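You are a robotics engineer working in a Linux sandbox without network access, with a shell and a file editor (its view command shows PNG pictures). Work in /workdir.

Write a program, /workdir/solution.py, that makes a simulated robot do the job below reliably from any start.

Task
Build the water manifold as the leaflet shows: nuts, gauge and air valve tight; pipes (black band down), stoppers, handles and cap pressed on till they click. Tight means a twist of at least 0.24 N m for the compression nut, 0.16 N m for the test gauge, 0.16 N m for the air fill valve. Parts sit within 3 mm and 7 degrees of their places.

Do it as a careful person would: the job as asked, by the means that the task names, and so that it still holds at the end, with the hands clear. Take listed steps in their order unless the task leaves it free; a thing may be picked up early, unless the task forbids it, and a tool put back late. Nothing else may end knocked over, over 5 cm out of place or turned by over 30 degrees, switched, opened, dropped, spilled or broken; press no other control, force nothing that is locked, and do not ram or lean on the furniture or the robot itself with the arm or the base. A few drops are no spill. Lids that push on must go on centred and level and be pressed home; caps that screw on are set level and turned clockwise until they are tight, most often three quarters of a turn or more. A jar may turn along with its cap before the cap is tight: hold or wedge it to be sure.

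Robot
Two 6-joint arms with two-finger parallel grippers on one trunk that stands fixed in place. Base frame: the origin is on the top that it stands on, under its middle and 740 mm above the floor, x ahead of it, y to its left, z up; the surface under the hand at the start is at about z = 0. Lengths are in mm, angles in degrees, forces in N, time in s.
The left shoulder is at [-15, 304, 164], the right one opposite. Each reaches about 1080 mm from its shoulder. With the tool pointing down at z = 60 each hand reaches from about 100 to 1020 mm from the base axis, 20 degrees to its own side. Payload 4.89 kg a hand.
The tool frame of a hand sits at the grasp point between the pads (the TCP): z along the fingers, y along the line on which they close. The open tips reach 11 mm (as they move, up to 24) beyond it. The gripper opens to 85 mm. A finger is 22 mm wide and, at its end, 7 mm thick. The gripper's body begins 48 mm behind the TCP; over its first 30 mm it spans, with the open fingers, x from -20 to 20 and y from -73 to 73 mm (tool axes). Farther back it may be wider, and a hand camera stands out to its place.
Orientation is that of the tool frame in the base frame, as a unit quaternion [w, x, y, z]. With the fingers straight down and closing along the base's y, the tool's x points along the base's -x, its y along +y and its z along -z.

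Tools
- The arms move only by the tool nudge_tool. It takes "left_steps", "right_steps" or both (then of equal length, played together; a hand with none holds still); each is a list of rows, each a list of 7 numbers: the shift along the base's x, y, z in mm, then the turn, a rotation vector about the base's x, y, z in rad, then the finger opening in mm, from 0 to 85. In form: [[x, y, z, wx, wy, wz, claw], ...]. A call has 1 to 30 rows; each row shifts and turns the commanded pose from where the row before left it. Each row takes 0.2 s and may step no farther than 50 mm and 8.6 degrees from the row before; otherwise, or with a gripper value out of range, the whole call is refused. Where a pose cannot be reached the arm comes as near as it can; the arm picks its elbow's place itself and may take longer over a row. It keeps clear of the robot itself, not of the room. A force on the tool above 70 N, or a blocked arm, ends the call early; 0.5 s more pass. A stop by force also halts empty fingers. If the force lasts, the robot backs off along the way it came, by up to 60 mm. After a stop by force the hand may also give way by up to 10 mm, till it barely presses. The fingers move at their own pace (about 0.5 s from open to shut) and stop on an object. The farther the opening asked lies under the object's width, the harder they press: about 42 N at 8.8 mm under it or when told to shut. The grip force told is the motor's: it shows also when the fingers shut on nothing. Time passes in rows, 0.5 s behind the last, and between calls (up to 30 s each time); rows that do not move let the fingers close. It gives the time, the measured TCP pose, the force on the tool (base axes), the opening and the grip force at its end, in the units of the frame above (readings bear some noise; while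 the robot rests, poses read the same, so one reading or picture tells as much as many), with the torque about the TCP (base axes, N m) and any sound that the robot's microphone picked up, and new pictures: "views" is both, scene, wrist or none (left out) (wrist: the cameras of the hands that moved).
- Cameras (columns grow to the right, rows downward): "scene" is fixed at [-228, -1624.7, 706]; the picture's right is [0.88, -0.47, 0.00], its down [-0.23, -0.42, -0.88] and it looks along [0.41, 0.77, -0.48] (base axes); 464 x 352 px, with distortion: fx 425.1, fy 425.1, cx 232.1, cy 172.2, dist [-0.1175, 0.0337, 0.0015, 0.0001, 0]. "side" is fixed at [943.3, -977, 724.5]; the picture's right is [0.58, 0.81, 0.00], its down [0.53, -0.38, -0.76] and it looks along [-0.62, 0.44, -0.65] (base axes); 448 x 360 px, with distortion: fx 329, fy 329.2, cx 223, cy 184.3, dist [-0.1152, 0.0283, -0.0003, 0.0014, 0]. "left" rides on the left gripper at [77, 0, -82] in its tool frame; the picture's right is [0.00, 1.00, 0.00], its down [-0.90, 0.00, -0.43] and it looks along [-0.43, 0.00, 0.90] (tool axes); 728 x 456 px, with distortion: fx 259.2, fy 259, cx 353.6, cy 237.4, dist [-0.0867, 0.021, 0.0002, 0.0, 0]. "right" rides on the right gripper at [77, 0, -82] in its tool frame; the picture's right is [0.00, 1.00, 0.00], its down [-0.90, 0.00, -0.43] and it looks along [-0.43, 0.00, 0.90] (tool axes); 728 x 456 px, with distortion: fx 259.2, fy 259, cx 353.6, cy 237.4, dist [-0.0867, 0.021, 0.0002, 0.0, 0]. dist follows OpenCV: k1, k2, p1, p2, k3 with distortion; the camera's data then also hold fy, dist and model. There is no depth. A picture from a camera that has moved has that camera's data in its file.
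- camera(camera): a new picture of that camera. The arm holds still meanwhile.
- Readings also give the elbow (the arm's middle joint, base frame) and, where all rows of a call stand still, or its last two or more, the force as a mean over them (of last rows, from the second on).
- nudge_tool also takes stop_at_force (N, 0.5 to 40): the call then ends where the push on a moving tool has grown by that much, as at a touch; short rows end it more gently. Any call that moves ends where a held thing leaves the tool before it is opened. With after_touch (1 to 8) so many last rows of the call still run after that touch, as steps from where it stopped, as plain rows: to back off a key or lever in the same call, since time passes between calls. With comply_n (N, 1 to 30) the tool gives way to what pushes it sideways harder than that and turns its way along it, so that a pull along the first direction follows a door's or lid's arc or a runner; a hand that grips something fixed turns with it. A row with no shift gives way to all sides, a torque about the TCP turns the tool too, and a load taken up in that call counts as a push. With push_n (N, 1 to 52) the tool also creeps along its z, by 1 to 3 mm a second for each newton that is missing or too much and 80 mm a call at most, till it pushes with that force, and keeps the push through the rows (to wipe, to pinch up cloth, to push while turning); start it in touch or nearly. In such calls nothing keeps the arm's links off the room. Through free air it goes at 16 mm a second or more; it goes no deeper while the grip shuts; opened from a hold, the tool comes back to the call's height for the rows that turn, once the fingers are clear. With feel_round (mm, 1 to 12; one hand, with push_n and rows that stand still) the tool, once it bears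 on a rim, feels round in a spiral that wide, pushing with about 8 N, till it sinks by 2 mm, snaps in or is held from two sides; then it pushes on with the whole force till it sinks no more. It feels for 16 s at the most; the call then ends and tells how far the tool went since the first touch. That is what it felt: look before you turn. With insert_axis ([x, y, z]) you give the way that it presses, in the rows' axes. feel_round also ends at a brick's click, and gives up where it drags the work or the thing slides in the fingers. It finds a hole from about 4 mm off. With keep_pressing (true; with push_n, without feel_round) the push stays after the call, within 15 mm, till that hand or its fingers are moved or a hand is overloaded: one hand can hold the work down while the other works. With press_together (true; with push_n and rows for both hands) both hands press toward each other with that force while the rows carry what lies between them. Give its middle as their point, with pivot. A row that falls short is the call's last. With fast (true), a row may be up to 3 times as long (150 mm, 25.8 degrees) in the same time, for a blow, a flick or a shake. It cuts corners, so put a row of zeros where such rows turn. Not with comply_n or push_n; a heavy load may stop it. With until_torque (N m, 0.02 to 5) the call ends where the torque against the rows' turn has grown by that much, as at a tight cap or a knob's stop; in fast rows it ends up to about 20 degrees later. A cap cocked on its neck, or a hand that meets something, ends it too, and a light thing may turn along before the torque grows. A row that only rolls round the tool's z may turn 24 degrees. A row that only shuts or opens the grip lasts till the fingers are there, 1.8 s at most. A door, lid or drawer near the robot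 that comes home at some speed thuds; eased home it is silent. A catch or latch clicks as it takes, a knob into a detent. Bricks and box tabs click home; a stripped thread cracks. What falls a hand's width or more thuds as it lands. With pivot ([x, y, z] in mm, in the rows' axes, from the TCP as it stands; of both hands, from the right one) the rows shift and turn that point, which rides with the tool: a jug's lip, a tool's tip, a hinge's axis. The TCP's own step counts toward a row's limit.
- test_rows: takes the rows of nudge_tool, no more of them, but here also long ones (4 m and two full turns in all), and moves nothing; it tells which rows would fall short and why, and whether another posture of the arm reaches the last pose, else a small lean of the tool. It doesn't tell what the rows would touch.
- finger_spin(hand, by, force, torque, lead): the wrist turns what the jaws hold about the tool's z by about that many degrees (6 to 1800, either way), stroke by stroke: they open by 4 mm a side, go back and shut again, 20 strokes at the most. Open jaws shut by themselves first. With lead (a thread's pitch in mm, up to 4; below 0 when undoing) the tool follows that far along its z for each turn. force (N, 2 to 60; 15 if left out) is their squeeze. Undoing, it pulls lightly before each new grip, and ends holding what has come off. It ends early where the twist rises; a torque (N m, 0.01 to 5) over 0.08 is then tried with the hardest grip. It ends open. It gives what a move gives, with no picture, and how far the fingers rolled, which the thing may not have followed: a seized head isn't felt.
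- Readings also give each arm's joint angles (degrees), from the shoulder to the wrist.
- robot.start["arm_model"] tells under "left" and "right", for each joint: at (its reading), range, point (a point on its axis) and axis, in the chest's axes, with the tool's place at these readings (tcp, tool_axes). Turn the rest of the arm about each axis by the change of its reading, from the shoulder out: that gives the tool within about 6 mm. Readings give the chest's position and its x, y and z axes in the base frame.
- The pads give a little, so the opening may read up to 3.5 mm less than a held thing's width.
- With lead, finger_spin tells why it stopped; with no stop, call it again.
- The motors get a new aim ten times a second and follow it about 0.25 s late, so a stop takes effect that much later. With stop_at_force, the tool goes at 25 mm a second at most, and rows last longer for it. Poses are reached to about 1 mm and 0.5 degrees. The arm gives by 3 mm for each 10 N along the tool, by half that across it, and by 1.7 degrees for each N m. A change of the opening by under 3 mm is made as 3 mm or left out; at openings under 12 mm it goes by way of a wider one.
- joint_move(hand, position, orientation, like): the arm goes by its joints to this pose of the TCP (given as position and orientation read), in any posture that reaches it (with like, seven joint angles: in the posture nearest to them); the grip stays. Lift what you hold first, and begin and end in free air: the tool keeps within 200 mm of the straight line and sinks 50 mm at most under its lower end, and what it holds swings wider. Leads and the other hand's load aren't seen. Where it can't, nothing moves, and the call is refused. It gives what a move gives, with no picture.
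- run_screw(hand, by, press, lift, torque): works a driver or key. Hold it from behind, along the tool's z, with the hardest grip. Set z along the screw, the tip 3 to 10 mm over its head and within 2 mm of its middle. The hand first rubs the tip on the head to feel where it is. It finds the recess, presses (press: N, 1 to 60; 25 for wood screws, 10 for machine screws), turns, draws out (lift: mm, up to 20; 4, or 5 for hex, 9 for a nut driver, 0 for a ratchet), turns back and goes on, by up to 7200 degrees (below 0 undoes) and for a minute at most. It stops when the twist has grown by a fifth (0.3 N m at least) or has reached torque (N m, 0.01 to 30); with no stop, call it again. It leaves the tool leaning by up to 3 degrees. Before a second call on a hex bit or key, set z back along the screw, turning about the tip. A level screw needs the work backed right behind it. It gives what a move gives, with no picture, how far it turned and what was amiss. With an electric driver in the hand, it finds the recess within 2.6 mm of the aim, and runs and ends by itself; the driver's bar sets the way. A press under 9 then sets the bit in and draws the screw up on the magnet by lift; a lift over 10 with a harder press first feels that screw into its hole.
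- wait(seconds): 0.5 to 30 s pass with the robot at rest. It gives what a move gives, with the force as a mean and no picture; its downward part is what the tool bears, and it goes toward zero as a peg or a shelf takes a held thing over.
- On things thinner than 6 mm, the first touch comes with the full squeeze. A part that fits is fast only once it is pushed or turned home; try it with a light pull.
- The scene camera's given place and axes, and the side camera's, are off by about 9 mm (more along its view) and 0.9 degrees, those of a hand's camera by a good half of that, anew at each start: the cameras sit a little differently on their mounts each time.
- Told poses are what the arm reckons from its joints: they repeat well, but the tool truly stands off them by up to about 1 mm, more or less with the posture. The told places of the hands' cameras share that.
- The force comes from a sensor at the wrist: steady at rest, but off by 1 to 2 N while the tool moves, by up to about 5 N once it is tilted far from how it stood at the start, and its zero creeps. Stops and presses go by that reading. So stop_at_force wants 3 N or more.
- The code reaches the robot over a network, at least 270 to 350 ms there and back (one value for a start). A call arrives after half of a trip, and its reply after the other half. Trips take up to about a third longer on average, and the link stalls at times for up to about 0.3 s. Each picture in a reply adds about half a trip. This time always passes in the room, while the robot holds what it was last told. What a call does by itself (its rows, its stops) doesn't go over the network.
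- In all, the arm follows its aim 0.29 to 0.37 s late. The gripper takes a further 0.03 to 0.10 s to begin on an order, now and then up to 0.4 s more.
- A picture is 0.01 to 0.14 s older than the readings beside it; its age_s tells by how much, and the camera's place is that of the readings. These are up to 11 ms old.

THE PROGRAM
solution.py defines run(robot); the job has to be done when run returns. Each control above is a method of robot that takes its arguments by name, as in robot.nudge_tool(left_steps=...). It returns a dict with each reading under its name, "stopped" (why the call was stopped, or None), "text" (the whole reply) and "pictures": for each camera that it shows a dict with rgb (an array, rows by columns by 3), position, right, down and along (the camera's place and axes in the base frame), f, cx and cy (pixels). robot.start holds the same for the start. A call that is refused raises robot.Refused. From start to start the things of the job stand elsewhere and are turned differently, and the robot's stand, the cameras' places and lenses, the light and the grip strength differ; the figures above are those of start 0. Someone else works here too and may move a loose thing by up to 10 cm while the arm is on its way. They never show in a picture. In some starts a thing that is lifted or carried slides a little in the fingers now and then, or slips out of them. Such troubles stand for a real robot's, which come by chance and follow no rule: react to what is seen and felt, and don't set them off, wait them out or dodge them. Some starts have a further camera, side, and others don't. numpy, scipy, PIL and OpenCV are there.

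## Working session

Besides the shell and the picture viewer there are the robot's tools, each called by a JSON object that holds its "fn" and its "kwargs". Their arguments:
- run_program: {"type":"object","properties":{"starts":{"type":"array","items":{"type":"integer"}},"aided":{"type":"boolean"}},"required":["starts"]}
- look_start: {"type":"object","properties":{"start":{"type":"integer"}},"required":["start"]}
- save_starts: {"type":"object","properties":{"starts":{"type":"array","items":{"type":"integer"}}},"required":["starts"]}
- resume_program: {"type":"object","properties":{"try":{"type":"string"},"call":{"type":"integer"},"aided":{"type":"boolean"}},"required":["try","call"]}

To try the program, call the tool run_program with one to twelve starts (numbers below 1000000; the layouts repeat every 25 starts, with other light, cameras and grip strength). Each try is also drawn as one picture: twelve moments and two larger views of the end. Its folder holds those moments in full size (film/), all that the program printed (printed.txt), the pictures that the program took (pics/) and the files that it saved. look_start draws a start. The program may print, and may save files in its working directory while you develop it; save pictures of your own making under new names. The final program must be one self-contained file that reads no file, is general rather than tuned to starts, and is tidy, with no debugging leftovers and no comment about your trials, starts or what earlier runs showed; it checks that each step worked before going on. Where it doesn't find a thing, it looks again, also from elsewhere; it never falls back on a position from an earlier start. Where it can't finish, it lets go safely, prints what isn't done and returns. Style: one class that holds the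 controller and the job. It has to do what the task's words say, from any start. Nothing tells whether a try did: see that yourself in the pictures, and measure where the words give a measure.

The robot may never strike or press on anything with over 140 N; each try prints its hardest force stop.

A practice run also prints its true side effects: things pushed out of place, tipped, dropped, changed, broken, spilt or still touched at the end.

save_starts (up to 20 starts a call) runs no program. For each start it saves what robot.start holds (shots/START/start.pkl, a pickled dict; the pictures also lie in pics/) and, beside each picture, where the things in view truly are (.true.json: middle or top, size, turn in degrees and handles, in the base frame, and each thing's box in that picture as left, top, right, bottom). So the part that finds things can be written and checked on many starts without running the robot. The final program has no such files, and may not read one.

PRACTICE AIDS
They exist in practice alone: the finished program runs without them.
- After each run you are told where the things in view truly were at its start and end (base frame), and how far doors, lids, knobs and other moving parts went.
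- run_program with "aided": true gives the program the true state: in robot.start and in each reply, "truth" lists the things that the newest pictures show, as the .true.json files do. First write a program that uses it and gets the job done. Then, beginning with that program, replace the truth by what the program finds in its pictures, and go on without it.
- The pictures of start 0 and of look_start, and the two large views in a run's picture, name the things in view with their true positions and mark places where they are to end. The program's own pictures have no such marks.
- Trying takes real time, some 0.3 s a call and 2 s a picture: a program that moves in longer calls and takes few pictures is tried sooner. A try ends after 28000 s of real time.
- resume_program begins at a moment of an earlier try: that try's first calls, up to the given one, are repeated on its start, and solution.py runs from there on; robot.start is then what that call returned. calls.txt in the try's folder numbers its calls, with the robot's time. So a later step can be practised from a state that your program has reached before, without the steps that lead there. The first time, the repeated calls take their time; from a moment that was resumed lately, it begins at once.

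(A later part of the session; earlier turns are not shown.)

```bash
cd /workdir; sed -n 1,460p src/p1.py
```

```text
"""Builds the water manifold.

The hand cameras find the manifold, the pipe rack, the easel and the loose parts by fitting
solid models to the pictures. A planner chooses for each part a hand, a grasp and a free way
to its place, and force, height, finger gap and the click tell whether the step has worked.
Lengths are in mm, angles in degrees unless a name says otherwise; poses are 4 x 4 matrices.
"""
import heapq
from collections import Counter
from functools import lru_cache
from itertools import product
from types import SimpleNamespace as Record

import cv2
import numpy as np
from numpy.linalg import inv, norm
from scipy.ndimage import binary_fill_holes, binary_opening, distance_transform_edt
from scipy.optimize import least_squares
from scipy.spatial import ConvexHull
from scipy.spatial.transform import Rotation

# ---------------------------------------------------------------- geometry

UP = np.array([0.0, 0.0, 1.0])


def turn(axis, degrees):
    return Rotation.from_euler(axis, degrees, degrees=True).as_matrix()


def pose(place=(0, 0, 0), yaw=0.0, attitude=np.eye(3)):
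    frame = np.eye(4)
    frame[:3, :3] = turn("z", yaw) @ attitude
    frame[:3, 3] = place
    return frame


def twist(values):
    """The pose given by a shift and a rotation vector in degrees."""
    return pose(values[:3], 0, Rotation.from_rotvec(np.radians(values[3:])).as_matrix())


def apply(frame, points):
    return np.asarray(points, float) @ frame[:3, :3].T + frame[:3, 3]


def shifted(frames, by):
    frames = np.array(frames)
    frames[..., :3, 3] += by
    return frames


def backed(frames, distance):
    """Tool poses drawn back along the fingers."""
    return shifted(frames, -distance * frames[..., :3, 2])


def spun(frame, centre, angles):
    """Copies of a pose, turned by each angle about the upright through centre."""
    return np.array([pose(centre, angle) for angle in angles]) @ shifted(frame, -np.asarray(centre))


def down(tilt):
    """Attitude of a tool that points down; a positive tilt brings its camera above it."""
    return np.diag([-1.0, 1.0, -1.0]) @ turn("y", tilt)


def heading(vector):
    return np.degrees(np.arctan2(vector[1], vector[0]))


# ---------------------------------------------------------------- solid models

def circle(radius, corners=32, phase=0.0):
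    angles = np.radians(phase + np.arange(corners) * 360 / corners)
    return radius * np.c_[np.cos(angles), np.sin(angles)]


def layers(*sections):
    """The corners of a convex solid, from its outlines at several heights."""
    return np.vstack([np.c_[outline, np.full(len(outline), z)] for outline, z in sections])


def cylinder(radius, foot, top, at=(0, 0)):
    return layers((circle(radius) + at, foot), (circle(radius) + at, top))


def box(x0, x1, y0, y1, z0, z1, chamfer=0.0):
    if chamfer:
        inset = chamfer * np.repeat(1 - np.eye(3), 2, axis=1) * np.tile([1, -1], 3)
        return np.vstack([box(*limits) for limits in [x0, x1, y0, y1, z0, z1] + inset])
    return np.array([[x, y, z] for x in (x0, x1) for y in (y0, y1) for z in (z0, z1)], float)


def shape(solids, covers=()):
    """Edges and faces of a union of convex solids; covers only hide what lies behind them."""
    edges, planes, skins = [], [], []
    for index, corners in enumerate([*solids, *covers]):
        hull = ConvexHull(corners)
        planes.append(np.unique(hull.equations.round(5), axis=0))
        face, side = np.nonzero(hull.neighbors > np.arange(len(hull.neighbors))[:, None])
        normals = hull.equations[face, :3], hull.equations[hull.neighbors[face, side], :3]
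        ends = [corners[hull.simplices[face, (side + k) % 3]] for k in (1, 2)]
        found = np.stack([*ends, *normals], 1)[np.sum(normals[0] * normals[1], 1) < 0.9999]
        long = [np.linspace(a, b, int(norm(b - a) / 20) + 2) for a, b, _, _ in found if norm(b - a) > 30]
        skins.append(np.vstack([corners, *long]))
        if index < len(solids):
            edges.append(found)
    start, end, left, right = np.concatenate(edges).transpose(1, 0, 2)
    return Record(solids=list(solids), planes=planes, skins=skins, start=start, end=end,
                  left=left, right=right, sharp=np.sum(left * right, 1) < 0.93)


def block(frame, x0, x1, y0, y1, z0, z1, rounding=0.0):
    """An obstacle: a box in the given frame, grown sideways by rounding (so also a cylinder)."""
    centre = frame @ pose([(x0 + x1) / 2, (y0 + y1) / 2, (z0 + z1) / 2])
    half = np.array([x1 - x0, y1 - y0, z1 - z0]) / 2
    extent = abs(centre[:3, :3]) @ (half + [rounding, rounding, 0])
    return Record(frame=centre, half=half, rounding=rounding, extent=extent)


def post(frame, radius, foot, top, at=(0, 0)):
    return block(frame, at[0], at[0], at[1], at[1], foot, top, radius)


# The manifold's x runs along its bar from the air valve to the gauge; its valves point to -y.
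BAR_Y, VALVE_Y, AIR_X, GAUGE_X = 12.5, -32.5, -130, 135
BOARD_BOX = (-170, 170, -57.5, 57.5, 0, 18.2)
OUTLETS = {"red": -65, "white": 0, "blue": 65}


def manifold_solids():
    solids = [box(*BOARD_BOX), box(-152, 152, -3.5, 28.5, 18.2, 51, 3),
              cylinder(6.35, 51, 63, (AIR_X, BAR_Y)), cylinder(6.35, 51, 62, (GAUGE_X, BAR_Y))]
    for x in OUTLETS.values():
        at = (x, BAR_Y)
        solids += [cylinder(11.5, 51, 68, at), box(x - 12, x + 12, -43.4, -3.5, 18.2, 45.2, 2.8),
                   np.vstack([cylinder(5.25, 68, 82, at), cylinder(3.7, 82, 84, at)]),
                   np.vstack([box(x - 4.75, x + 4.75, -34.85, -30.15, 45.2, 56.7),
                              box(x - 4.75, x + 4.75, -33.65, -31.35, 56.7, 58.2)])]
    for x in (-100, 100):
        solids += [box(x - 6, x + 6, -5, 30, 18.2, 52.7), box(x - 6, x + 6, -19.3, 44.3, 18.2, 20)]
    return solids


def manifold_blocks(frame):
    blocks = [block(frame, -170, 170, -57.5, 57.5, 0, 20), block(frame, -153, 153, -4, 29, 0, 52),
              block(frame, -166, 166, 1, 24, 0, 46),
              post(frame, 6.5, 0, 63, (AIR_X, BAR_Y)), post(frame, 6.5, 0, 63, (GAUGE_X, BAR_Y))]
    for x in OUTLETS.values():
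        blocks += [post(frame, 11.5, 0, 68, (x, BAR_Y)), post(frame, 5.5, 0, 84, (x, BAR_Y)),
                   block(frame, x - 12, x + 12, -44, 0, 0, 46), block(frame, x - 5, x + 5, -35, -30, 0, 58)]
    return blocks


def handle_solids():
    hub = [(-5.5, 0), (5.5, 0), (5.5, 15.2), (-5.5, 15.2)]
    wing = np.array([(5.5, 0), (12, 0), (21, 5), (21, 19.3), (5.5, 15.2)])
    return [np.array([[x, y, z] for x, z in outline for y in (-7, 7)], float)
            for outline in (hub, wing, wing * [-1, 1])]


MANIFOLD = shape(manifold_solids())
LABEL_AND_PLUGS = [box(-161, -95, -48, -19, 18, 19), box(-165, 165, 2, 23, 24, 45)]
RACK_BOXES = [(-75, 75, -20, 80, 0, 8), (-75, 75, 40, 80, 8, 26)]
RACK_PEGS, RACK_TOP = (-50, 0, 50), 8
RACK = shape([box(*limits) for limits in RACK_BOXES])
RACK_HOLES = [cylinder(9, 26, 26.5, (x, 60)) for x in RACK_PEGS]
EASEL_LEAN = pose(attitude=turn("y", 30))
EASEL = shape([apply(EASEL_LEAN, box(-2, 10, -225, 225, 0, 310)), box(0, 170, -225, 225, 0, 2)])

# Each part stands on its origin with z up, as it is mounted.
#   tones: its colours     radius, height: its bulk     side: height of its axis when it lies
#   width: what the fingers close on, least and most     opening: the gap that passes over it
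#   standing: height of the fingertips over its foot     lying: their place along its axis
KINDS = {
    "pipe": Record(model=shape([cylinder(7.5, 0, 90), cylinder(5.7, 90, 90.1)]),
                   tones=tuple(OUTLETS), radius=7.5, height=90, side=7.5,
                   width=(15, 15), opening=35, standing=21, lying=36),
    "ring": Record(model=shape([cylinder(10.7, 0, 9.4), cylinder(8.9, -0.1, 9.5)]),
                   tones=("copper",), radius=10.7, height=9.4, side=10.3,
                   width=(20, 21.5), opening=34, standing=2, lying=5),
    "nut": Record(model=shape([cylinder(16.7, 0, 21.7), cylinder(8.9, 21.7, 21.8)]),
                  tones=("brass", "copper"), radius=17, height=21.7, side=15.7,
                  width=(31.3, 34), opening=47, standing=6, lying=14),
    "stopper": Record(model=shape([layers((circle(3.5), 0), (circle(5), 1.5), (circle(5), 14)),
                                   cylinder(10.1, 14, 27)]),
                      tones=("black",), radius=10.3, height=27, side=10.1,
                      width=(20, 21.5), opening=34, standing=15, lying=20.5),
    "handle": Record(model=shape(handle_solids()),
                     tones=tuple(OUTLETS), radius=21, height=19.3, side=7,
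                     width=(42, 42), opening=55, standing=10, lying=14),
    "valve": Record(model=shape([layers((circle(13.3, 6, 30), 0), (circle(13.3, 6, 30), 16.8)),
                                 layers((circle(10), 16.8), (circle(3.1), 20)), cylinder(3.1, 20, 41.3)]),
                    tones=("brass", "copper"), radius=13.4, height=41.3, side=11.7,
                    width=(23.2, 27), opening=40, standing=4, lying=14),
    "cap": Record(model=shape([cylinder(7.5, 0, 14.2)]),
                  tones=("brass",), radius=7.5, height=14.2, side=7.5,
                  width=(14, 15.5), opening=29, standing=4, lying=11),
    "gauge": Record(model=shape([cylinder(12.5, 0, 21.5), cylinder(25.4, 21.5, 37.5),
                                 cylinder(25.9, 37.5, 43.3), cylinder(23.1, 43.3, 43.4)]),
                    tones=("white", "black"), radius=26, height=43.4, side=25.9,
                    width=(49.5, 52), opening=68, standing=25, lying=33),
}
RESTS = {"pipe": ("lying", "standing"), "ring": ("standing", "lying"),
         "stopper": ("lying", "inverted"), "valve": ("lying", "standing"),
         "handle": ("lying", "standing", "inverted")}
ENDS_ALIKE = ("pipe", "ring", "nut", "cap")


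def rests(kind):
    """The ways in which a kind of part rests, the usual one first."""
    return RESTS.get(kind, ("standing", "lying", "inverted"))


def resting(kind, rest, x, y, yaw):
    """The pose of a part that rests on the table with its middle over x, y."""
    spec = KINDS[kind]
    if rest == "lying":
        return pose([x, y, spec.side], yaw, turn("x", 90)) @ pose([0, 0, -spec.height / 2])
    if rest == "inverted":
        return pose([x, y, spec.height], yaw, turn("x", 180))
    return pose([x, y, 0], yaw)


def rest_of(frame):
    return ("inverted", "lying", "standing")[int(np.round(frame[2, 2])) + 1]


def upended(kind, frame):
    return frame @ pose(KINDS[kind].height * UP, 0, turn("y", 180))


def make_part(kind, tone, frame, score=1.3, racked=False):
    """score tells how well the part fitted the picture, range from how far that was taken.

    A part is sure once it is known how it lies, and examined if pictures from several sides tell that.
    A stray leans on something, lies on something, or is otherwise out of reach of the usual grasps."""
    return Record(kind=kind, tone=tone, pose=frame, score=score, range=300.0,
                  racked=racked, sure=racked, examined=False, stray=False, home=False)


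def revise(part, found):
    """Takes over a better sighting; a part whose ends look alike stays the way round that it was."""
    agreement = part.pose[:3, 2] @ found.pose[:3, 2] * (part.kind == found.kind)
    if found.kind in ENDS_ALIKE and agreement < -0.7:
        found.pose, agreement = upended(found.kind, found.pose), -agreement
    vars(part).update(vars(found), sure=part.sure and agreement > 0.7)


def doubt(part):
    return part.range * (1.6 - part.score) ** 2


def middle(part):
    return apply(part.pose, [0, 0, KINDS[part.kind].height / 2])


def corners_of(kind, frame):
    return apply(frame, np.vstack(KINDS[kind].model.solids))


def part_blocks(kind, frame):
    if kind == "handle":
        return [block(frame, -21, 21, -7, 7, 0, 19.3)]
    if kind == "valve":
        return [post(frame, 13.4, 0, 19), post(frame, 3.5, 0, 41.3)]
    return [post(frame, KINDS[kind].radius, 0, KINDS[kind].height)]


# ---------------------------------------------------------------- the gripper

def tip(gap):
    """How far the fingertips reach beyond the TCP."""
    return np.sqrt(57.15 ** 2 - (gap / 2 - 6.5) ** 2) - 32.5


def finger_boxes(gap):
    """(frame, limits) of the pads and links of both fingers, in tool axes."""
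    end, face = tip(gap), gap / 2
    swing = np.array([0, face - 6.5, end + 32.5])
    inner_root, outer_root = np.array([0, 12.7, -76.5]), np.array([0, 30.6, -83])
    knuckle = outer_root + turn("x", 41.2 - np.degrees(np.arcsin(swing[1] / 57.15))) @ [0, 31.5, -4.1]

    def link(a, b, half_width, radius):
        frame = pose(a, 0, turn("x", np.degrees(np.arctan2(a[1] - b[1], b[2] - a[2]))))
        return frame, (-half_width, half_width, -radius, radius, -0.7 * radius, norm(b - a) + 0.7 * radius)

    boxes = [(pose(), (-11, 11, face, face + 6.5, end - 37.5, end)),
             (pose(), (-8, 8, face + 6.5, face + 12.5, end - 42, end - 8)),
             link(inner_root + swing, outer_root + swing, 13.5, 7),
             link(outer_root + swing, knuckle, 13.5, 8), link(inner_root, inner_root + swing, 19.5, 6)]
    return [(pose(yaw=yaw) @ frame, limits) for yaw in (0, 180) for frame, limits in boxes]


PALM_BOXES = [(pose(), (-20, 20, -42, 42, -75, -48)), (pose(), (-32, 32, -42, 42, -101, -75))]
CAMERA_BOXES = [(pose(), (62, 98, -17, 17, -119, -82)), (pose(), (36, 64, -9, 9, -128, -108)),
                (pose(), (-56, -33, -17, 17, -124, -84))]


@lru_cache(maxsize=None)
def hand_spheres(gap):
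    """Rows of x, y, z and radius that cover the gripper; the pads' have no radius."""
    spheres = [[0, 0, z, 39] for z in (-125, -150, -175, -200)]
    for index, (frame, limits) in enumerate(finger_boxes(gap) + PALM_BOXES + CAMERA_BOXES):
        step, radius = (8, 0) if index in (0, 5) else (14, 1)
        low, high = np.reshape(limits, (3, 2)).T
        axes = [np.linspace(a, b, int(np.ceil((b - a) / step)) + 1) for a, b in zip(low, high)]
        grid = np.stack(np.meshgrid(*axes), -1).reshape(-1, 3)
        skin = apply(frame, grid[((grid == low) | (grid == high)).any(1)])
        spheres.extend(np.c_[skin, np.full(len(skin), radius)])
    return np.array(spheres)


def load_spheres(kind, hold):
    """Spheres that cover a part held at the pose hold, in tool axes."""
    spec = KINDS[kind]
    if kind == "handle":
        centres, radius = np.array([[x, 0, z] for x in (-16, -5, 5, 16) for z in (5, 14)]), 8
    else:
        radius = spec.radius
        inset = min(radius, spec.height) / 2
        centres = np.linspace(inset * UP, (spec.height - inset) * UP, int(spec.height / radius) + 1)
    return np.c_[apply(hold, centres), np.full(len(centres), radius + 1)]


# ---------------------------------------------------------------- pictures

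def make_view(picture, mount, tool, gap, links, slack):
    """A picture with its camera, the mat in it, and the area that the robot itself hides."""
    left, _, right = np.linalg.svd(np.array([picture[key] for key in ("right", "down", "along")]).T)
    told = pose(picture["position"], 0, left @ right)
    rgb = picture["rgb"].astype(np.float32)
    view = Record(told=told, eye=told @ mount, tool=tool, gap=gap, links=links, size=rgb.shape[:2],
                  lens=np.array([[picture["f"], 0, picture["cx"]],
                                 [0, picture.get("fy", picture["f"]), picture["cy"]], [0, 0, 1]]),
                  distortion=np.array(picture.get("dist", np.zeros(5)), float),
                  image=cv2.GaussianBlur(np.log(rgb + 25), (0, 0), 0.6))
    red, green, blue = np.log(cv2.GaussianBlur(rgb, (0, 0), 0.7) + 12).transpose(2, 0, 1)
    hue = np.dstack([red - green, blue - green])
    greenish = hue[::3, ::3][(abs(hue[::3, ::3, 1] + 0.36) < 0.24) & (green[::3, ::3] > 4)]
    mat_hue = np.array([-0.08, -0.35])
    if len(greenish) > 100:
        mat_hue = np.median(greenish[greenish[:, 0] <= np.percentile(greenish[:, 0], 20)], 0)
        for _ in range(3):
            mat_hue = np.median(greenish[norm(greenish - mat_hue, axis=1) < 0.1], 0)
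    hue -= mat_hue.astype(np.float32)
    off_hue = norm(hue / np.float32([0.15, 0.2]), axis=2)
    weight = ((off_hue < 0.7) & (red < np.log(242 + 12))).astype(np.float32) + 1e-4
    light = green - cv2.GaussianBlur(green * weight, (0, 0), 7) / cv2.GaussianBlur(weight, (0, 0), 7)
    view.tone = np.dstack([hue, light])
    view.mat = (np.hypot(off_hue, light / 0.55) < 1) & (red < np.log(242 + 12))
    mask_robot(view, slack)
    return view


def mask_robot(view, slack):
    ball = layers(*[(circle(np.sqrt(1 - z * z), 10), z) for z in (-0.95, -0.6, 0, 0.6, 0.95)])
    (centres,), radii = beads(view.links)
    ahead = apply(inv(view.eye), centres)[:, 2] > radii
    solids = [centre + radius * ball for centre, radius in zip(centres[ahead], radii[ahead])]
    solids += [apply(view.tool @ frame, box(*limits)) for frame, limits in finger_boxes(view.gap) + PALM_BOXES]
    view.robot = grown(silhouette(view, solids, pose()), slack)


def grown(mask, pixels):
    disc = cv2.getStructuringElement(cv2.MORPH_ELLIPSE, (2 * pixels + 1, 2 * pixels + 1))
    return cv2.dilate(mask.astype(np.uint8), disc) > 0


def project(view, points):
    """Pixels of points; those behind the camera fall far outside the picture."""
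    local = (points - view.eye[:3, 3]) @ view.eye[:3, :3]
    flat = local[..., :2] / np.maximum(local[..., 2:], 1e-3)
    flat /= np.maximum(norm(flat, axis=-1, keepdims=True) / 3, 1)
    x, y = flat[..., 0], flat[..., 1]
    k1, k2, p1, p2, k3 = view.distortion
    r2 = x * x + y * y
    scale = 1 + r2 * (k1 + r2 * (k2 + r2 * k3))
    bent = np.stack([x * scale + 2 * p1 * x * y + p2 * (r2 + 2 * x * x),
                     y * scale + p1 * (r2 + 2 * y * y) + 2 * p2 * x * y], -1)
    return bent * view.lens.diagonal()[:2] + view.lens[:2, 2]


def on_level(view, pixel, height):
    """The point at this height that a pixel shows."""
    flat = cv2.undistortPoints(np.array([[pixel]], float), view.lens, view.distortion).ravel()
    ray = view.eye[:3, :3] @ [*flat, 1]
    return view.eye[:3, 3] + ray * (height - view.eye[2, 3]) / min(ray[2], -1e-3)


def sample(view, layer, pixels, margin=2):
    """The layer's values at the pixels, and which of them the picture shows."""
    size = np.array(view.size[::-1])
    u, v = np.moveaxis(np.clip(pixels.round(), 0, size - 1).astype(int), -1, 0)
    inside = ((pixels > margin) & (pixels < size - 1 - margin)).all(-1)
    return layer[v, u], inside & ~view.robot[v, u]


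def silhouette(view, solids, frame, corner=(0, 0), size=None):
    mask = np.zeros(size or view.size, np.uint8)
    for corners in solids:
        pixels = (project(view, apply(frame, corners)) - corner) * 16
        cv2.fillConvexPoly(mask, cv2.convexHull(pixels.round().astype(np.int32)), 255, cv2.LINE_8, 4)
    return mask > 0


def visible_edges(model, eye, step):
    """Points on the outlines and sharp edges that are seen from eye, with their directions."""
    sight = eye - model.start
    left, right = np.sum(model.left * sight, 1) > 0, np.sum(model.right * sight, 1) > 0
    shown = (left ^ right) | (model.sharp & left)
    along = (model.end - model.start)[shown]
    lengths = norm(along, axis=1)
    reach = np.cumsum(lengths)
    stations = np.arange(step / 2, reach[-1], step)
    edge = np.searchsorted(reach, stations)
    directions = along[edge] / lengths[edge, None]
    points = model.end[shown][edge] - directions * (reach[edge] - stations)[:, None]
    seen = np.ones(len(points), bool)
    for planes in model.planes:
        rate = (eye - points) @ planes[:, :3].T
        rate[abs(rate) < 1e-9] = 1e-9
        cut = -(points @ planes[:, :3].T + planes[:, 3] + 0.05) / rate
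        seen &= np.where(rate < 0, cut, 0).max(1).clip(0) >= np.where(rate > 0, cut, 1).min(1)
    return points[seen], directions[seen]


def nearest_edges(view, pixels, normals, width):
    """How far along each normal the picture has an edge, and how clear that edge is."""
    offsets = np.arange(-width - 1, width + 1.01, 0.5)
    profile = 0
    for side in (-1, 0, 1):
        spots = pixels[:, None] + normals[:, None] * offsets[:, None] + side * normals[:, None, ::-1] * [1, -1]
        profile += cv2.remap(view.image, spots.astype(np.float32), None, cv2.INTER_LINEAR) / 3
    slope = norm(profile[:, 2:] - profile[:, :-2], axis=2)
    before, here, after, offsets = slope[:, :-2], slope[:, 1:-1], slope[:, 2:], offsets[2:-2]
    merit = ((here >= after) & (here > before)) * np.sqrt(here) * np.exp(-(offsets / width) ** 2)
    best = np.arange(len(pixels)), merit.argmax(1)
    before, here, after, found = before[best], here[best], after[best], merit[best] > 0
    between = 0.25 * (before - after) / np.minimum(before - 2 * here + after, -1e-6)
    return offsets[best[1]] + between * found, np.clip((here - 0.04) / 0.16, 0, 1) * found


def fit(views, model, place, spread, widths, step, start=None):
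    """Fits the values from which place(values, view) makes the model's pose.

    The values are expected within spread of zero. Returns them with the share of the model's
    edges that the pictures confirm."""
    values = np.zeros(len(spread)) if start is None else start
    stiffness, quality = 1 / np.square(spread), 0.0
    for width in widths:
        matches, weights = [], []
        for view in views:
            frame = place(values, view)
            points, directions = visible_edges(model, apply(inv(frame), view.eye[:3, 3]), step)
            pixels = project(view, apply(frame, points))
            seen = sample(view, view.mat, pixels, 6)[1]
            if seen.sum() < 5:
                continue
```

```bash
cd /workdir; sed -n 460,904p src/p1.py
```

```text
                continue
            points, pixels = points[seen], pixels[seen]
            normals = (project(view, apply(frame, points + 0.1 * directions[seen])) - pixels)[:, ::-1] * [1, -1]
            normals /= norm(normals, axis=1, keepdims=True) + 1e-9
            offsets, clearness = nearest_edges(view, pixels, normals, width)
            matches.append((view, points, normals, pixels + normals * offsets[:, None]))
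            weights.append(clearness)
        if not matches:
            return values, 0.0

        def misses(trial):
            return np.concatenate([np.sum((project(view, apply(place(trial, view), points)) - found) * normals, 1)
                                   for view, points, normals, found in matches])

        weights, miss, change = np.concatenate(weights), misses(values), np.zeros(len(values))
        slopes = np.array([misses(values + unit / 100) - miss for unit in np.eye(len(values))]).T * 100
        for _ in range(5):
            trust = weights / (1 + ((miss + slopes @ change) / (0.3 * width)) ** 2)
            change = -np.linalg.solve(slopes.T @ (slopes * trust[:, None]) + np.diag(stiffness),
                                      slopes.T @ (trust * miss) + stiffness * values)
        values = values + change
        quality = np.mean(weights * (abs(miss + slopes @ change) < 0.8))
    return values, quality


def slid(frame, values, centre=None):
    """A pose shifted by x and y, turned by an angle about centre, and perhaps raised."""
    centre = frame[:3, 3] if centre is None else centre
    return shifted(spun(frame, centre, values[2:3])[0], [values[0], values[1], sum(values[3:])])


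def fit_on_table(views, model, frame, spread, widths, step, centre=None):
    values, quality = fit(views, model, lambda trial, view: slid(frame, trial, centre), spread, widths, step)
    return slid(frame, values[:3], centre), quality


def tone_names(tones):
    """The names of the colours of pixels, given by their hue and light beside the mat's."""
    warm, cool, light = np.moveaxis(tones - [0.12, 0.17, 0], -1, 0)
    sector = np.searchsorted([-140, -65, -28, 55], heading([warm, cool]))
    return np.where(np.hypot(warm, cool) < 0.17, np.where(light > -0.05, "white", "black"),
                    np.array(["blue", "brass", "copper", "red", "blue"])[sector])


def tone_of(tones):
    return str(tone_names(tones.mean(0)))


def recognise(view, blob, unknown, corner):
    """The part that fits a patch of the picture best, or None.

    blob and unknown are masks of a window with its top left at corner."""
    window = np.s_[corner[1]:corner[1] + blob.shape[0], corner[0]:corner[0] + blob.shape[1]]
    tone = tone_of(view.tone[window][blob & ~view.mat[window]])
    centre = np.argwhere(blob).mean(0)[::-1] + corner

    def overlap(kind, frame):
        drawn = silhouette(view, KINDS[kind].model.solids, frame, corner, blob.shape)
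        shown = drawn & ~unknown
        if shown.sum() <= 0.7 * drawn.sum():
            return 0.0, centre
        return (shown & blob).sum() / (shown | blob).sum(), np.argwhere(shown).mean(0)[::-1] + corner

    guesses = []
    for kind, spec in KINDS.items():
        for rest in rests(kind) if tone in spec.tones else ():
            if rest == "inverted" and (kind in ENDS_ALIKE or (kind, tone) == ("gauge", "white")):
                continue
            level = spec.side if rest == "lying" else spec.height / 2
            spot = on_level(view, centre, level)
            for yaw in range(0, 360, 15) if rest == "lying" or kind == "handle" else (0,):
                frame = resting(kind, rest, *spot[:2], yaw)
                share, drawn_centre = overlap(kind, frame)
                if share < 0.08:
                    break
                frame = shifted(frame, spot - on_level(view, drawn_centre, level))
                guesses.append((overlap(kind, frame)[0] + 0.04 * (rest == rests(kind)[0]), kind, frame))
    guesses.sort(key=lambda guess: -guess[0])
    tried, fits = [], [(0.0, None)]
    for share, kind, frame in guesses:
        if share < max(0.6, guesses[0][0] - 0.15) or len(tried) == 5:
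            break
        if any(kind == other and np.trace(frame[:3, :3].T @ turned) > 2.6 for other, turned in tried):
            continue
        tried.append((kind, frame[:3, :3]))
        part = make_part(kind, tone, frame)
        part.range = norm(middle(part) - view.eye[:3, 3])
        part.pose, quality = fit_on_table([view], KINDS[kind].model, frame, (3, 3, 10),
                                          (3, 2, 1.5, 1.2), part.range / 250, middle(part))
        share = overlap(kind, part.pose)[0]
        part.score = share + 0.5 * quality
        if share > 0.66 and quality > 0.3 and part.score > 0.93:
            fits.append((part.score + part.range / 2500 * (rest_of(frame) == rests(kind)[0]), part))
    return max(fits, key=lambda found: found[0])[1]


def find_parts(view, unknown, around):
    """The parts that lie on the mat outside the unknown area, within reach of around."""
    count, labels, stats, centres = cv2.connectedComponentsWithStats((~view.mat & ~unknown).astype(np.uint8))
    parts = []
    for label in range(1, count):
        left, top, width, height, area = stats[label]
        spot = on_level(view, centres[label], 10)
        distance = norm(spot - view.eye[:3, 3])
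        pixel = distance / view.lens[0, 0]
        cut = min(left, top, view.size[1] - left - width, view.size[0] - top - height) < 2
        if cut or distance > 620 or norm(spot[:2] - around[:2]) > 640 or not 70 < area * pixel ** 2 < 12000:
            continue
        pad = max(width, height) // 3 + 4
        corner = np.maximum([left - pad, top - pad], 0)
        window = np.s_[corner[1]:top + height + pad, corner[0]:left + width + pad]
        blob = binary_fill_holes(labels[window] == label)
        runs_on = (unknown & ~view.mat)[window][grown(blob, 1) & ~blob].mean() > 0.15
        part = not runs_on and recognise(view, blob, unknown[window], corner)
        if part:
            parts.append(part)
    return parts


# ---------------------------------------------------------------- parts in any pose

def patches(view, mask):
    """The labels of a mask's patches, with the place of each, its distance and its area in square mm."""
    _, labels, stats, centres = cv2.connectedComponentsWithStats(mask.astype(np.uint8))
    places = np.array([on_level(view, centre, 12) for centre in np.nan_to_num(centres)])
    distances = norm(places - view.eye[:3, 3], axis=1)
    return labels, places, distances, stats[:, cv2.CC_STAT_AREA] * (distances / view.lens[0, 0]) ** 2


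def colour_clues(view, kind, tones, hidden):
    """1 where a patch outside the hidden area may be such a part, -1 on mat and wood, else 0."""
    dark = ("black" in tones) & (view.tone[..., 2] < -0.5)
    if {"white", "black"} & set(tones):
        tones = ("white", "black")
    wood = np.min([norm(view.tone[..., :2] - hue, axis=2) for hue in ([0.33, -0.08], [0.43, -0.18])], 0) < 0.11
    ground = (view.mat | wood) & ~dark
    coloured = binary_opening((np.isin(tone_names(view.tone), tones) | dark) & ~ground & ~hidden, np.ones((3, 3)))
    labels, _, _, areas = patches(view, coloured)
    coloured &= areas[labels] < 4 * KINDS[kind].radius * KINDS[kind].height + 2500
    return (coloured - 1.0 * ~grown(~ground, 1)).astype(np.float32)


def coloured_places(view, clues, kind):
    """Places of the patches that are near and large enough to be a part of this kind."""
    _, places, distances, areas = patches(view, clues > 0)
    return places[1:][((distances < 520) & (areas > 0.4 * KINDS[kind].radius * KINDS[kind].height))[1:]]


def buried(points, boards):
    """Which points lie in the table or in one of the boards."""
    inside = points[..., 2] < -2
    for board in boards:
        inside |= (abs(apply(inv(board.frame), points)) < board.half - 2).all(-1)
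    return inside


def board_heights(view, boards):
    """The height of the board that each pixel shows; it may hide what lies lower."""
    return np.max([(board.frame[2, 3] + board.half[2])
                   * silhouette(view, [box(-1, 1, -1, 1, -1, 1) * board.half], board.frame) for board in boards], 0)


def covering_poses(views, clues, kind, place, boards, chance):
    """Poses near a place in which a part covers much of its colour in all pictures, found by a random climb."""
    centre = KINDS[kind].height / 2 * UP
    skin = np.vstack(KINDS[kind].model.skins)
    skin = 0.85 * (chance.permutation(skin)[:90] - centre)
    blurred = [np.dstack([cv2.GaussianBlur(layer, (0, 0), 1.2), board_heights(view, boards)])
               for view, layer in zip(views, clues)]

    def shown(view, layer, points):
        values, seen = sample(view, layer, project(view, points))
        return values[..., 0] * (seen & ((values[..., 0] > 0) | (values[..., 1] < points[..., 2] + 1)))

    def merits(places, turns, greed):
        """greed is the weight that is given to a large outline."""
        offsets = skin @ np.swapaxes(turns, -1, -2)
        points, total = places[..., None, :] + offsets, 0
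        sunk = buried(points, boards)
        for view, layer in zip(views, blurred):
            sight = (place - view.eye[:3, 3]) / norm(place - view.eye[:3, 3])
            across = offsets @ np.linalg.svd(sight[None])[2][1:].T
            across -= across.mean(-2, keepdims=True)
            area = np.linalg.det(np.swapaxes(across, -1, -2) @ across) ** (greed / 2)
            total += area * (shown(view, layer, points) - 2 * sunk).mean(-1)
        return total

    places = place * [1, 1, 0] + chance.uniform([-55, -55, 3], [55, 55, 90], (100000, 3))
    votes = sum(shown(view, layer, places) for view, layer in zip(views, blurred)) - 9 * buried(places, boards)
    places = chance.choice(places[np.argsort(-votes)[:int(KINDS[kind].height * 6)]], 2500)
    turns = Rotation.random(len(places), chance).as_matrix()
    best = np.concatenate([np.argsort(-merits(places, turns, greed))[:16] for greed in (0, 1)])
    places, turns = places[best], turns[best]
    for spread in np.geomspace(1, 0.06, 16):
        steps = chance.normal(0, spread, (32, 20, 6)) * np.linspace(0, 1, 20)[:, None] ** 0.5
        places = places[:, None] + steps[..., :3] * (3 + KINDS[kind].height / 12)
        swings = Rotation.from_rotvec(0.5 * steps[..., 3:].reshape(-1, 3)).as_matrix()
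        turns = swings.reshape(32, 20, 3, 3) @ turns[:, None]
        best = np.arange(32), merits(places, turns, np.linspace(0, 1, 32)[:, None]).argmax(1)
        places, turns = places[best], turns[best]
    return [pose(spot - attitude @ centre, 0, attitude) for spot, attitude in zip(places, turns)]


def locate(views, clues, kind, place, boards, chance):
    """The part of this kind that the pictures show near a place, resting on the mat or not; or None."""
    spec, centre = KINDS[kind], pose(KINDS[kind].height / 2 * UP)
    screens = [board_heights(view, boards) * (layer < 1) for view, layer in zip(views, clues)]

    def cover(frame):
        gain = area = 0
        for view, layer, screen in zip(views, clues, screens):
            drawn = silhouette(view, spec.model.solids, frame)
            shown = drawn & ~view.robot & (screen < (frame @ centre)[2, 3])
            gain += layer[shown].sum() - (layer[grown(drawn, 3) & ~drawn] > 0).sum()
            area += (shown.sum() + (drawn & ~view.robot).sum()) / 2
        return gain / max(area, 100)

    tried, fits, widths = [], [(0.0, None)], (4, 3, 2, 1.5, 1.2)
    for guess in sorted(covering_poses(views, clues, kind, place, boards, chance), key=cover, reverse=True):
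        axis = guess[:3, 2]
        if len(tried) == 5 or any(max(axis @ other, -axis @ other * (kind in ENDS_ALIKE)) > 0.9 for other in tried):
            continue
        tried.append(axis)
        middle_frame = guess @ centre
        values, quality = fit(views, spec.model, lambda trial, _: middle_frame @ twist(trial) @ inv(centre),
                              (2, 2, 2, 8, 8, 8), widths, 1.2)
        options = [(True, middle_frame @ twist(values) @ inv(centre), quality)]
        for rest in rests(kind) if middle_frame[2, 3] < max(spec.side, spec.height / 2) + 6 else ():
            yaw = heading(axis) + 90 if rest == "lying" else heading(guess[:, 0])
            frame = resting(kind, rest, *middle_frame[:2, 3], yaw)
            frame, quality = fit_on_table(views, spec.model, frame, (3, 3, 15), widths, 1.2, middle_frame[:3, 3])
            options.append((False, frame, quality))
        for stray, frame, quality in options:
            share = cover(frame)
            sunk = buried(corners_of(kind, frame), boards).mean() > 0.1
            if min(share, quality) > 0.27 and share + quality > 1.05 and not sunk:
                part = make_part(kind, None, frame, 0.7 * share + 0.7 * quality)
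                part.stray = stray
                fits.append((part.score - 0.07 * stray, part))
    return max(fits, key=lambda found: found[0])[1]


def upside_down(views, part):
    """Whether the foot is at the other end of a pipe, told by its band, or of a nut or cap, by their bore."""
    def shade(outline, z):
        pixels = project(view, apply(frame, layers((outline, z))))
        return np.median(cv2.remap(view.image, pixels[None].astype(np.float32), None, cv2.INTER_LINEAR).mean(2))

    evidence = 0.6 * part.pose[2, 2] * (part.kind == "pipe")
    for view in views:
        for sign, frame in ((1, part.pose), (-1, upended(part.kind, part.pose))):
            eye = apply(inv(frame), view.eye[:3, 3])
            facing = -eye[2] / norm(eye)
            if part.kind == "pipe":
                flank = circle(7.5)[circle(1) @ eye[:2] > 0.6 * norm(eye[:2])]
                shades = np.array([shade(flank, z) for z in np.arange(12, 27, 0.5)])
                evidence += sign * (np.minimum(shades[:-10], shades[10:]) - shades[5:-5]).max()
            elif facing > 0.25:
                rim, bore = (14.8, 11) if part.kind == "nut" else (5.5, 1.5)
                evidence += sign * facing * (shade(circle(rim), 0) - shade(circle(bore), 0) - 0.17)
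    return evidence < 0


# ---------------------------------------------------------------- the table from above

CELL = 5.0
TABLE = np.stack(np.meshgrid(np.arange(-250, 900, CELL), np.arange(-1300, 1000, CELL), [0.0],
                             indexing="ij"), -1)[:, :, 0]


def cells_of(points):
    cells = np.clip((points[..., :2] - TABLE[0, 0, :2]) / CELL + 0.5, 0, np.array(TABLE.shape[:2]) - 1)
    return tuple(np.moveaxis(cells.astype(int), -1, 0))


def from_above(view, layer, height=0.0):
    """A layer of the picture as a map of the table at a height, and where it is seen."""
    points = TABLE + height * UP
    values, seen = sample(view, layer, project(view, points))
    seen &= norm(points - view.eye[:3, 3], axis=2) < 900
    return values & seen, seen


def best_matches(layer, rectangles, yaws, count):
    """(score, pose) where a pattern of (x0, x1, y0, y1, weight) rectangles agrees with a map."""
    offsets = np.stack(np.meshgrid(*[np.arange(-48, 49) * CELL] * 2, indexing="ij"), -1)
    scores, matches = [], []
    for yaw in yaws:
        x, y = np.moveaxis(offsets @ turn("z", yaw)[:2, :2], -1, 0)
        pattern = sum(weight * ((x >= x0) & (x <= x1) & (y >= y0) & (y <= y1))
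                      for x0, x1, y0, y1, weight in rectangles).astype(np.float32)
        scores.append(cv2.filter2D(layer.astype(np.float32), -1, pattern / abs(pattern).sum(),
                                   borderType=cv2.BORDER_CONSTANT))
    scores = np.array(scores)
    for _ in range(count):
        k, i, j = np.unravel_index(scores.argmax(), scores.shape)
        matches.append((scores[k, i, j], pose(TABLE[i, j], yaws[k])))
        scores[:, max(i - 4, 0):i + 5, max(j - 4, 0):j + 5] = -1
    return matches


def bare_share(view, solids, frame):
    """How much of the place where these solids should be seen shows the bare mat."""
    inner = ~grown(~silhouette(view, solids, frame), 1) & ~view.robot
    return (inner & view.mat).sum() / max(inner.sum(), 30)


def find_board(views, model, taken=False):
    """(quality, pose) of the best fit of a model on a wooden board, off the part of the map that is taken."""
    (x0, y0, _), (x1, y1, _) = model.solids[0].min(0), model.solids[0].max(0)
    votes = 0
    for view in views:
        wood = from_above(view, ~view.mat & (view.tone[..., 1] < 0.08), 15)[0]
        votes = votes + 1.0 * wood - from_above(view, view.mat, 15)[0]
    pattern = [(x0 - 20, x1 + 20, y0 - 20, y1 + 20, -1.5), (x0, x1, y0, y1, 2.5)]
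    fits = [(0.0, None)]
    for score, frame in best_matches(np.where(taken, 0, np.sign(votes)), pattern, range(0, 180, 5), 4):
        shown = [sample(view, view.mat, project(view, apply(frame, model.skins[0])))[1].mean() for view in views]
        guesses = spun(frame, apply(frame, [(x0 + x1) / 2, (y0 + y1) / 2, 0]), (0, 180))
        for k in np.argsort(shown)[-3:]:
            for guess in guesses if score > 0.45 and shown[k] > 0.7 else ():
                found, quality = fit_on_table([views[k]], model, guess, (8, 8, 4, 4), (8, 6, 4, 3, 2, 1.5), 5)
                fits.append((quality - 2 * bare_share(views[k], model.solids[:1], found), found))
    return max(fits, key=lambda found: found[0])


def settle(view, model, frame):
    """(quality, pose) of the best fit of a model that is within about 15 mm of frame."""
    fits = [fit_on_table([view], model, shifted(frame, [x, y, 0]), (6, 6, 3, 4), (8, 6, 4, 3, 2, 1.5), 6)[::-1]
            for x in (-10, 0, 10) for y in (-10, 0, 10)]
    return max(fits, key=lambda found: found[0])


def find_easel(bare, seen, behind):
    """(score, pose) of the foot of the easel that stands behind a place, facing the robot."""
    near = (abs(TABLE[..., 1] - behind[1]) < 420) & (TABLE[..., 0] > behind[0] + 100)
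    pattern = [(-25, 60, -240, 240, -1), (0, 60, -210, 210, 1), (0, 30, -210, 210, 1)]
    return best_matches((seen - 2.0 * bare) * near, pattern, np.arange(-24, 25, 1.5), 1)[0]


# ---------------------------------------------------------------- the arms

JOINT_RANGE = np.array([[-165, -90, 12, -60, 15, -170], [165, 107, 157, 222, 165, 170]])


def arm_geometry(start, name):
    """Link lengths from the robot's arm model; the left arm is the right one mirrored."""
    model, chest = start["arm_model"][name], np.array(start["chest position"])
    points, axes = np.array(model["point"]) + chest, np.array(model["axis"])
    side = np.sign(-points[0, 1])
    lateral = axes[1] * side
    return Record(name=name, base=points[0], mirror=np.array([1, side, 1]),
                  upper=norm(np.cross(points[3] - points[1], lateral)),
                  fore=norm(np.cross(points[4] - points[3], lateral)),
                  offset=(points[5] - points[0]) @ lateral,
                  wrist=(points[5] - points[6]) @ axes[5] * side,
                  hand=(model["tcp"] + chest - points[5]) @ np.array(model["tool_axes"])[2])


def dot(a, b):
    return np.sum(a * b, -1)


def joints_for(arm, tools):
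    """The six joint angles for each tool pose, with the elbow up; NaN where there are none."""
    x, z = tools[..., :3, 0] * arm.mirror, tools[..., :3, 2] * arm.mirror
    wrist = (tools[..., :3, 3] - arm.base) * arm.mirror - arm.hand * z
    with np.errstate(invalid="ignore", divide="ignore"):
        pan = np.arctan2(wrist[..., 1], wrist[..., 0]) - np.arcsin(arm.offset / norm(wrist[..., :2], axis=-1))
        outward = np.stack([np.cos(pan), np.sin(pan), 0 * pan], -1)
        lateral = np.cross(UP, outward)
        link = np.cross(z, lateral)
        link /= norm(link, axis=-1, keepdims=True)
        out, rise = dot(wrist - arm.wrist * link, outward), wrist[..., 2] - arm.wrist * link[..., 2]
        elbow = np.arccos((out ** 2 + rise ** 2 - arm.upper ** 2 - arm.fore ** 2) / (2 * arm.upper * arm.fore))
        lift = np.arctan2(out, rise) - np.arctan2(arm.fore * np.sin(elbow), arm.upper + arm.fore * np.cos(elbow))
        return np.degrees(np.stack([pan, lift, elbow, lift + elbow + np.arctan2(link[..., 2], dot(link, outward)),
                                    np.arccos(dot(z, lateral)),
                                    np.arctan2(dot(np.cross(x, link), z), -dot(link, x))], -1))


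def posture(arm, joints):
    """Tool poses for rows of joint angles, and (from, to, radius) capsules.

    These cover the links from the shoulder to the hand and, the last two, the shoulder's housing."""
    pan, lift, elbow, bend, swing, roll = np.radians(joints).T[..., None]
    outward = np.hstack([np.cos(pan), np.sin(pan), 0 * pan])
    lateral = np.cross(UP, outward)

    def way(angle):
        return outward * np.sin(angle) + UP * np.cos(angle)

    link = way(lift + elbow - bend + np.pi / 2)
    z = lateral * np.cos(swing) + np.cross(lateral, link) * np.sin(swing)
    x = (-link * np.cos(roll) - np.cross(z, link) * np.sin(roll)) * arm.mirror
    crook = arm.upper * way(lift)
    end = crook + arm.fore * way(lift + elbow)
    knob = end + arm.offset * lateral
    wrist = knob + arm.wrist * link
    rim = 180 * lateral - 50 * UP
    links = [(0 * lateral, 150 * lateral, 62), (138 * lateral, crook + 138 * lateral, 50),
             (crook + 150 * lateral, crook, 58), (crook + 7 * lateral, end + 7 * lateral, 42),
             (end - 15 * lateral, knob, 46), (knob - 25 * link, wrist, 46), (wrist - 25 * z, wrist + 70 * z, 46),
             (125 * lateral, 138 * lateral, 66), (rim - 35 * outward, rim + 35 * outward, 22)]
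    tools = np.tile(np.eye(4), (len(joints), 1, 1))
    tools[:, :3] = np.stack([x, np.cross(z * arm.mirror, x), z * arm.mirror,
                             arm.base + (wrist + arm.hand * z) * arm.mirror], -1)
    return tools, [(arm.base + a * arm.mirror, arm.base + b * arm.mirror, radius) for a, b, radius in links]


def beads(links):
    """Spheres along capsules: centres for each posture, and radii."""
    centres, radii = [], []
    for a, b, radius in links:
        for share in np.linspace(0, 1, int(norm(b[0] - a[0]) / 30) + 2):
            centres.append(a + share * (b - a))
            radii.append(radius)
    return np.stack(centres, 1), np.array(radii)


def capsule_distance(centres, radii, a, b, radius):
    """For each posture, the least distance of its spheres from a capsule."""
    a, along = np.reshape(a, (-1, 1, 3)), np.reshape(np.subtract(b, a), (-1, 1, 3))
    share = np.clip(dot(centres - a, along) / dot(along, along), 0, 1)
    return (norm(centres - a - share[..., None] * along, axis=-1) - radii).min(1) - radius


FAR = 30.0


def block_distance(centres, radii, blocks):
    """For each posture, the least distance of its spheres from the blocks, up to FAR."""
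    least = np.full(len(centres), FAR)
    low, high = (centres - radii[:, None]).min(1) - FAR, (centres + radii[:, None]).max(1) + FAR
    for item in blocks:
        centre = item.frame[:3, 3]
        near = np.flatnonzero(((low < centre + item.extent) & (high > centre - item.extent)).all(1))
        posture_of, sphere = np.nonzero(centres[near, :, 2] - radii < centre[2] + item.extent[2] + FAR)
        if len(sphere):
            beyond = abs((centres[near[posture_of], sphere] - centre) @ item.frame[:3, :3]) - item.half
            side = norm(beyond[:, :2].clip(0), axis=1) + beyond[:, :2].max(1).clip(None, 0) - item.rounding
            top = beyond[:, 2]
            distance = np.hypot(side.clip(0), top.clip(0)) + np.maximum(side, top).clip(None, 0)
            np.minimum.at(least, near[posture_of], distance - radii[sphere])
    return least
```

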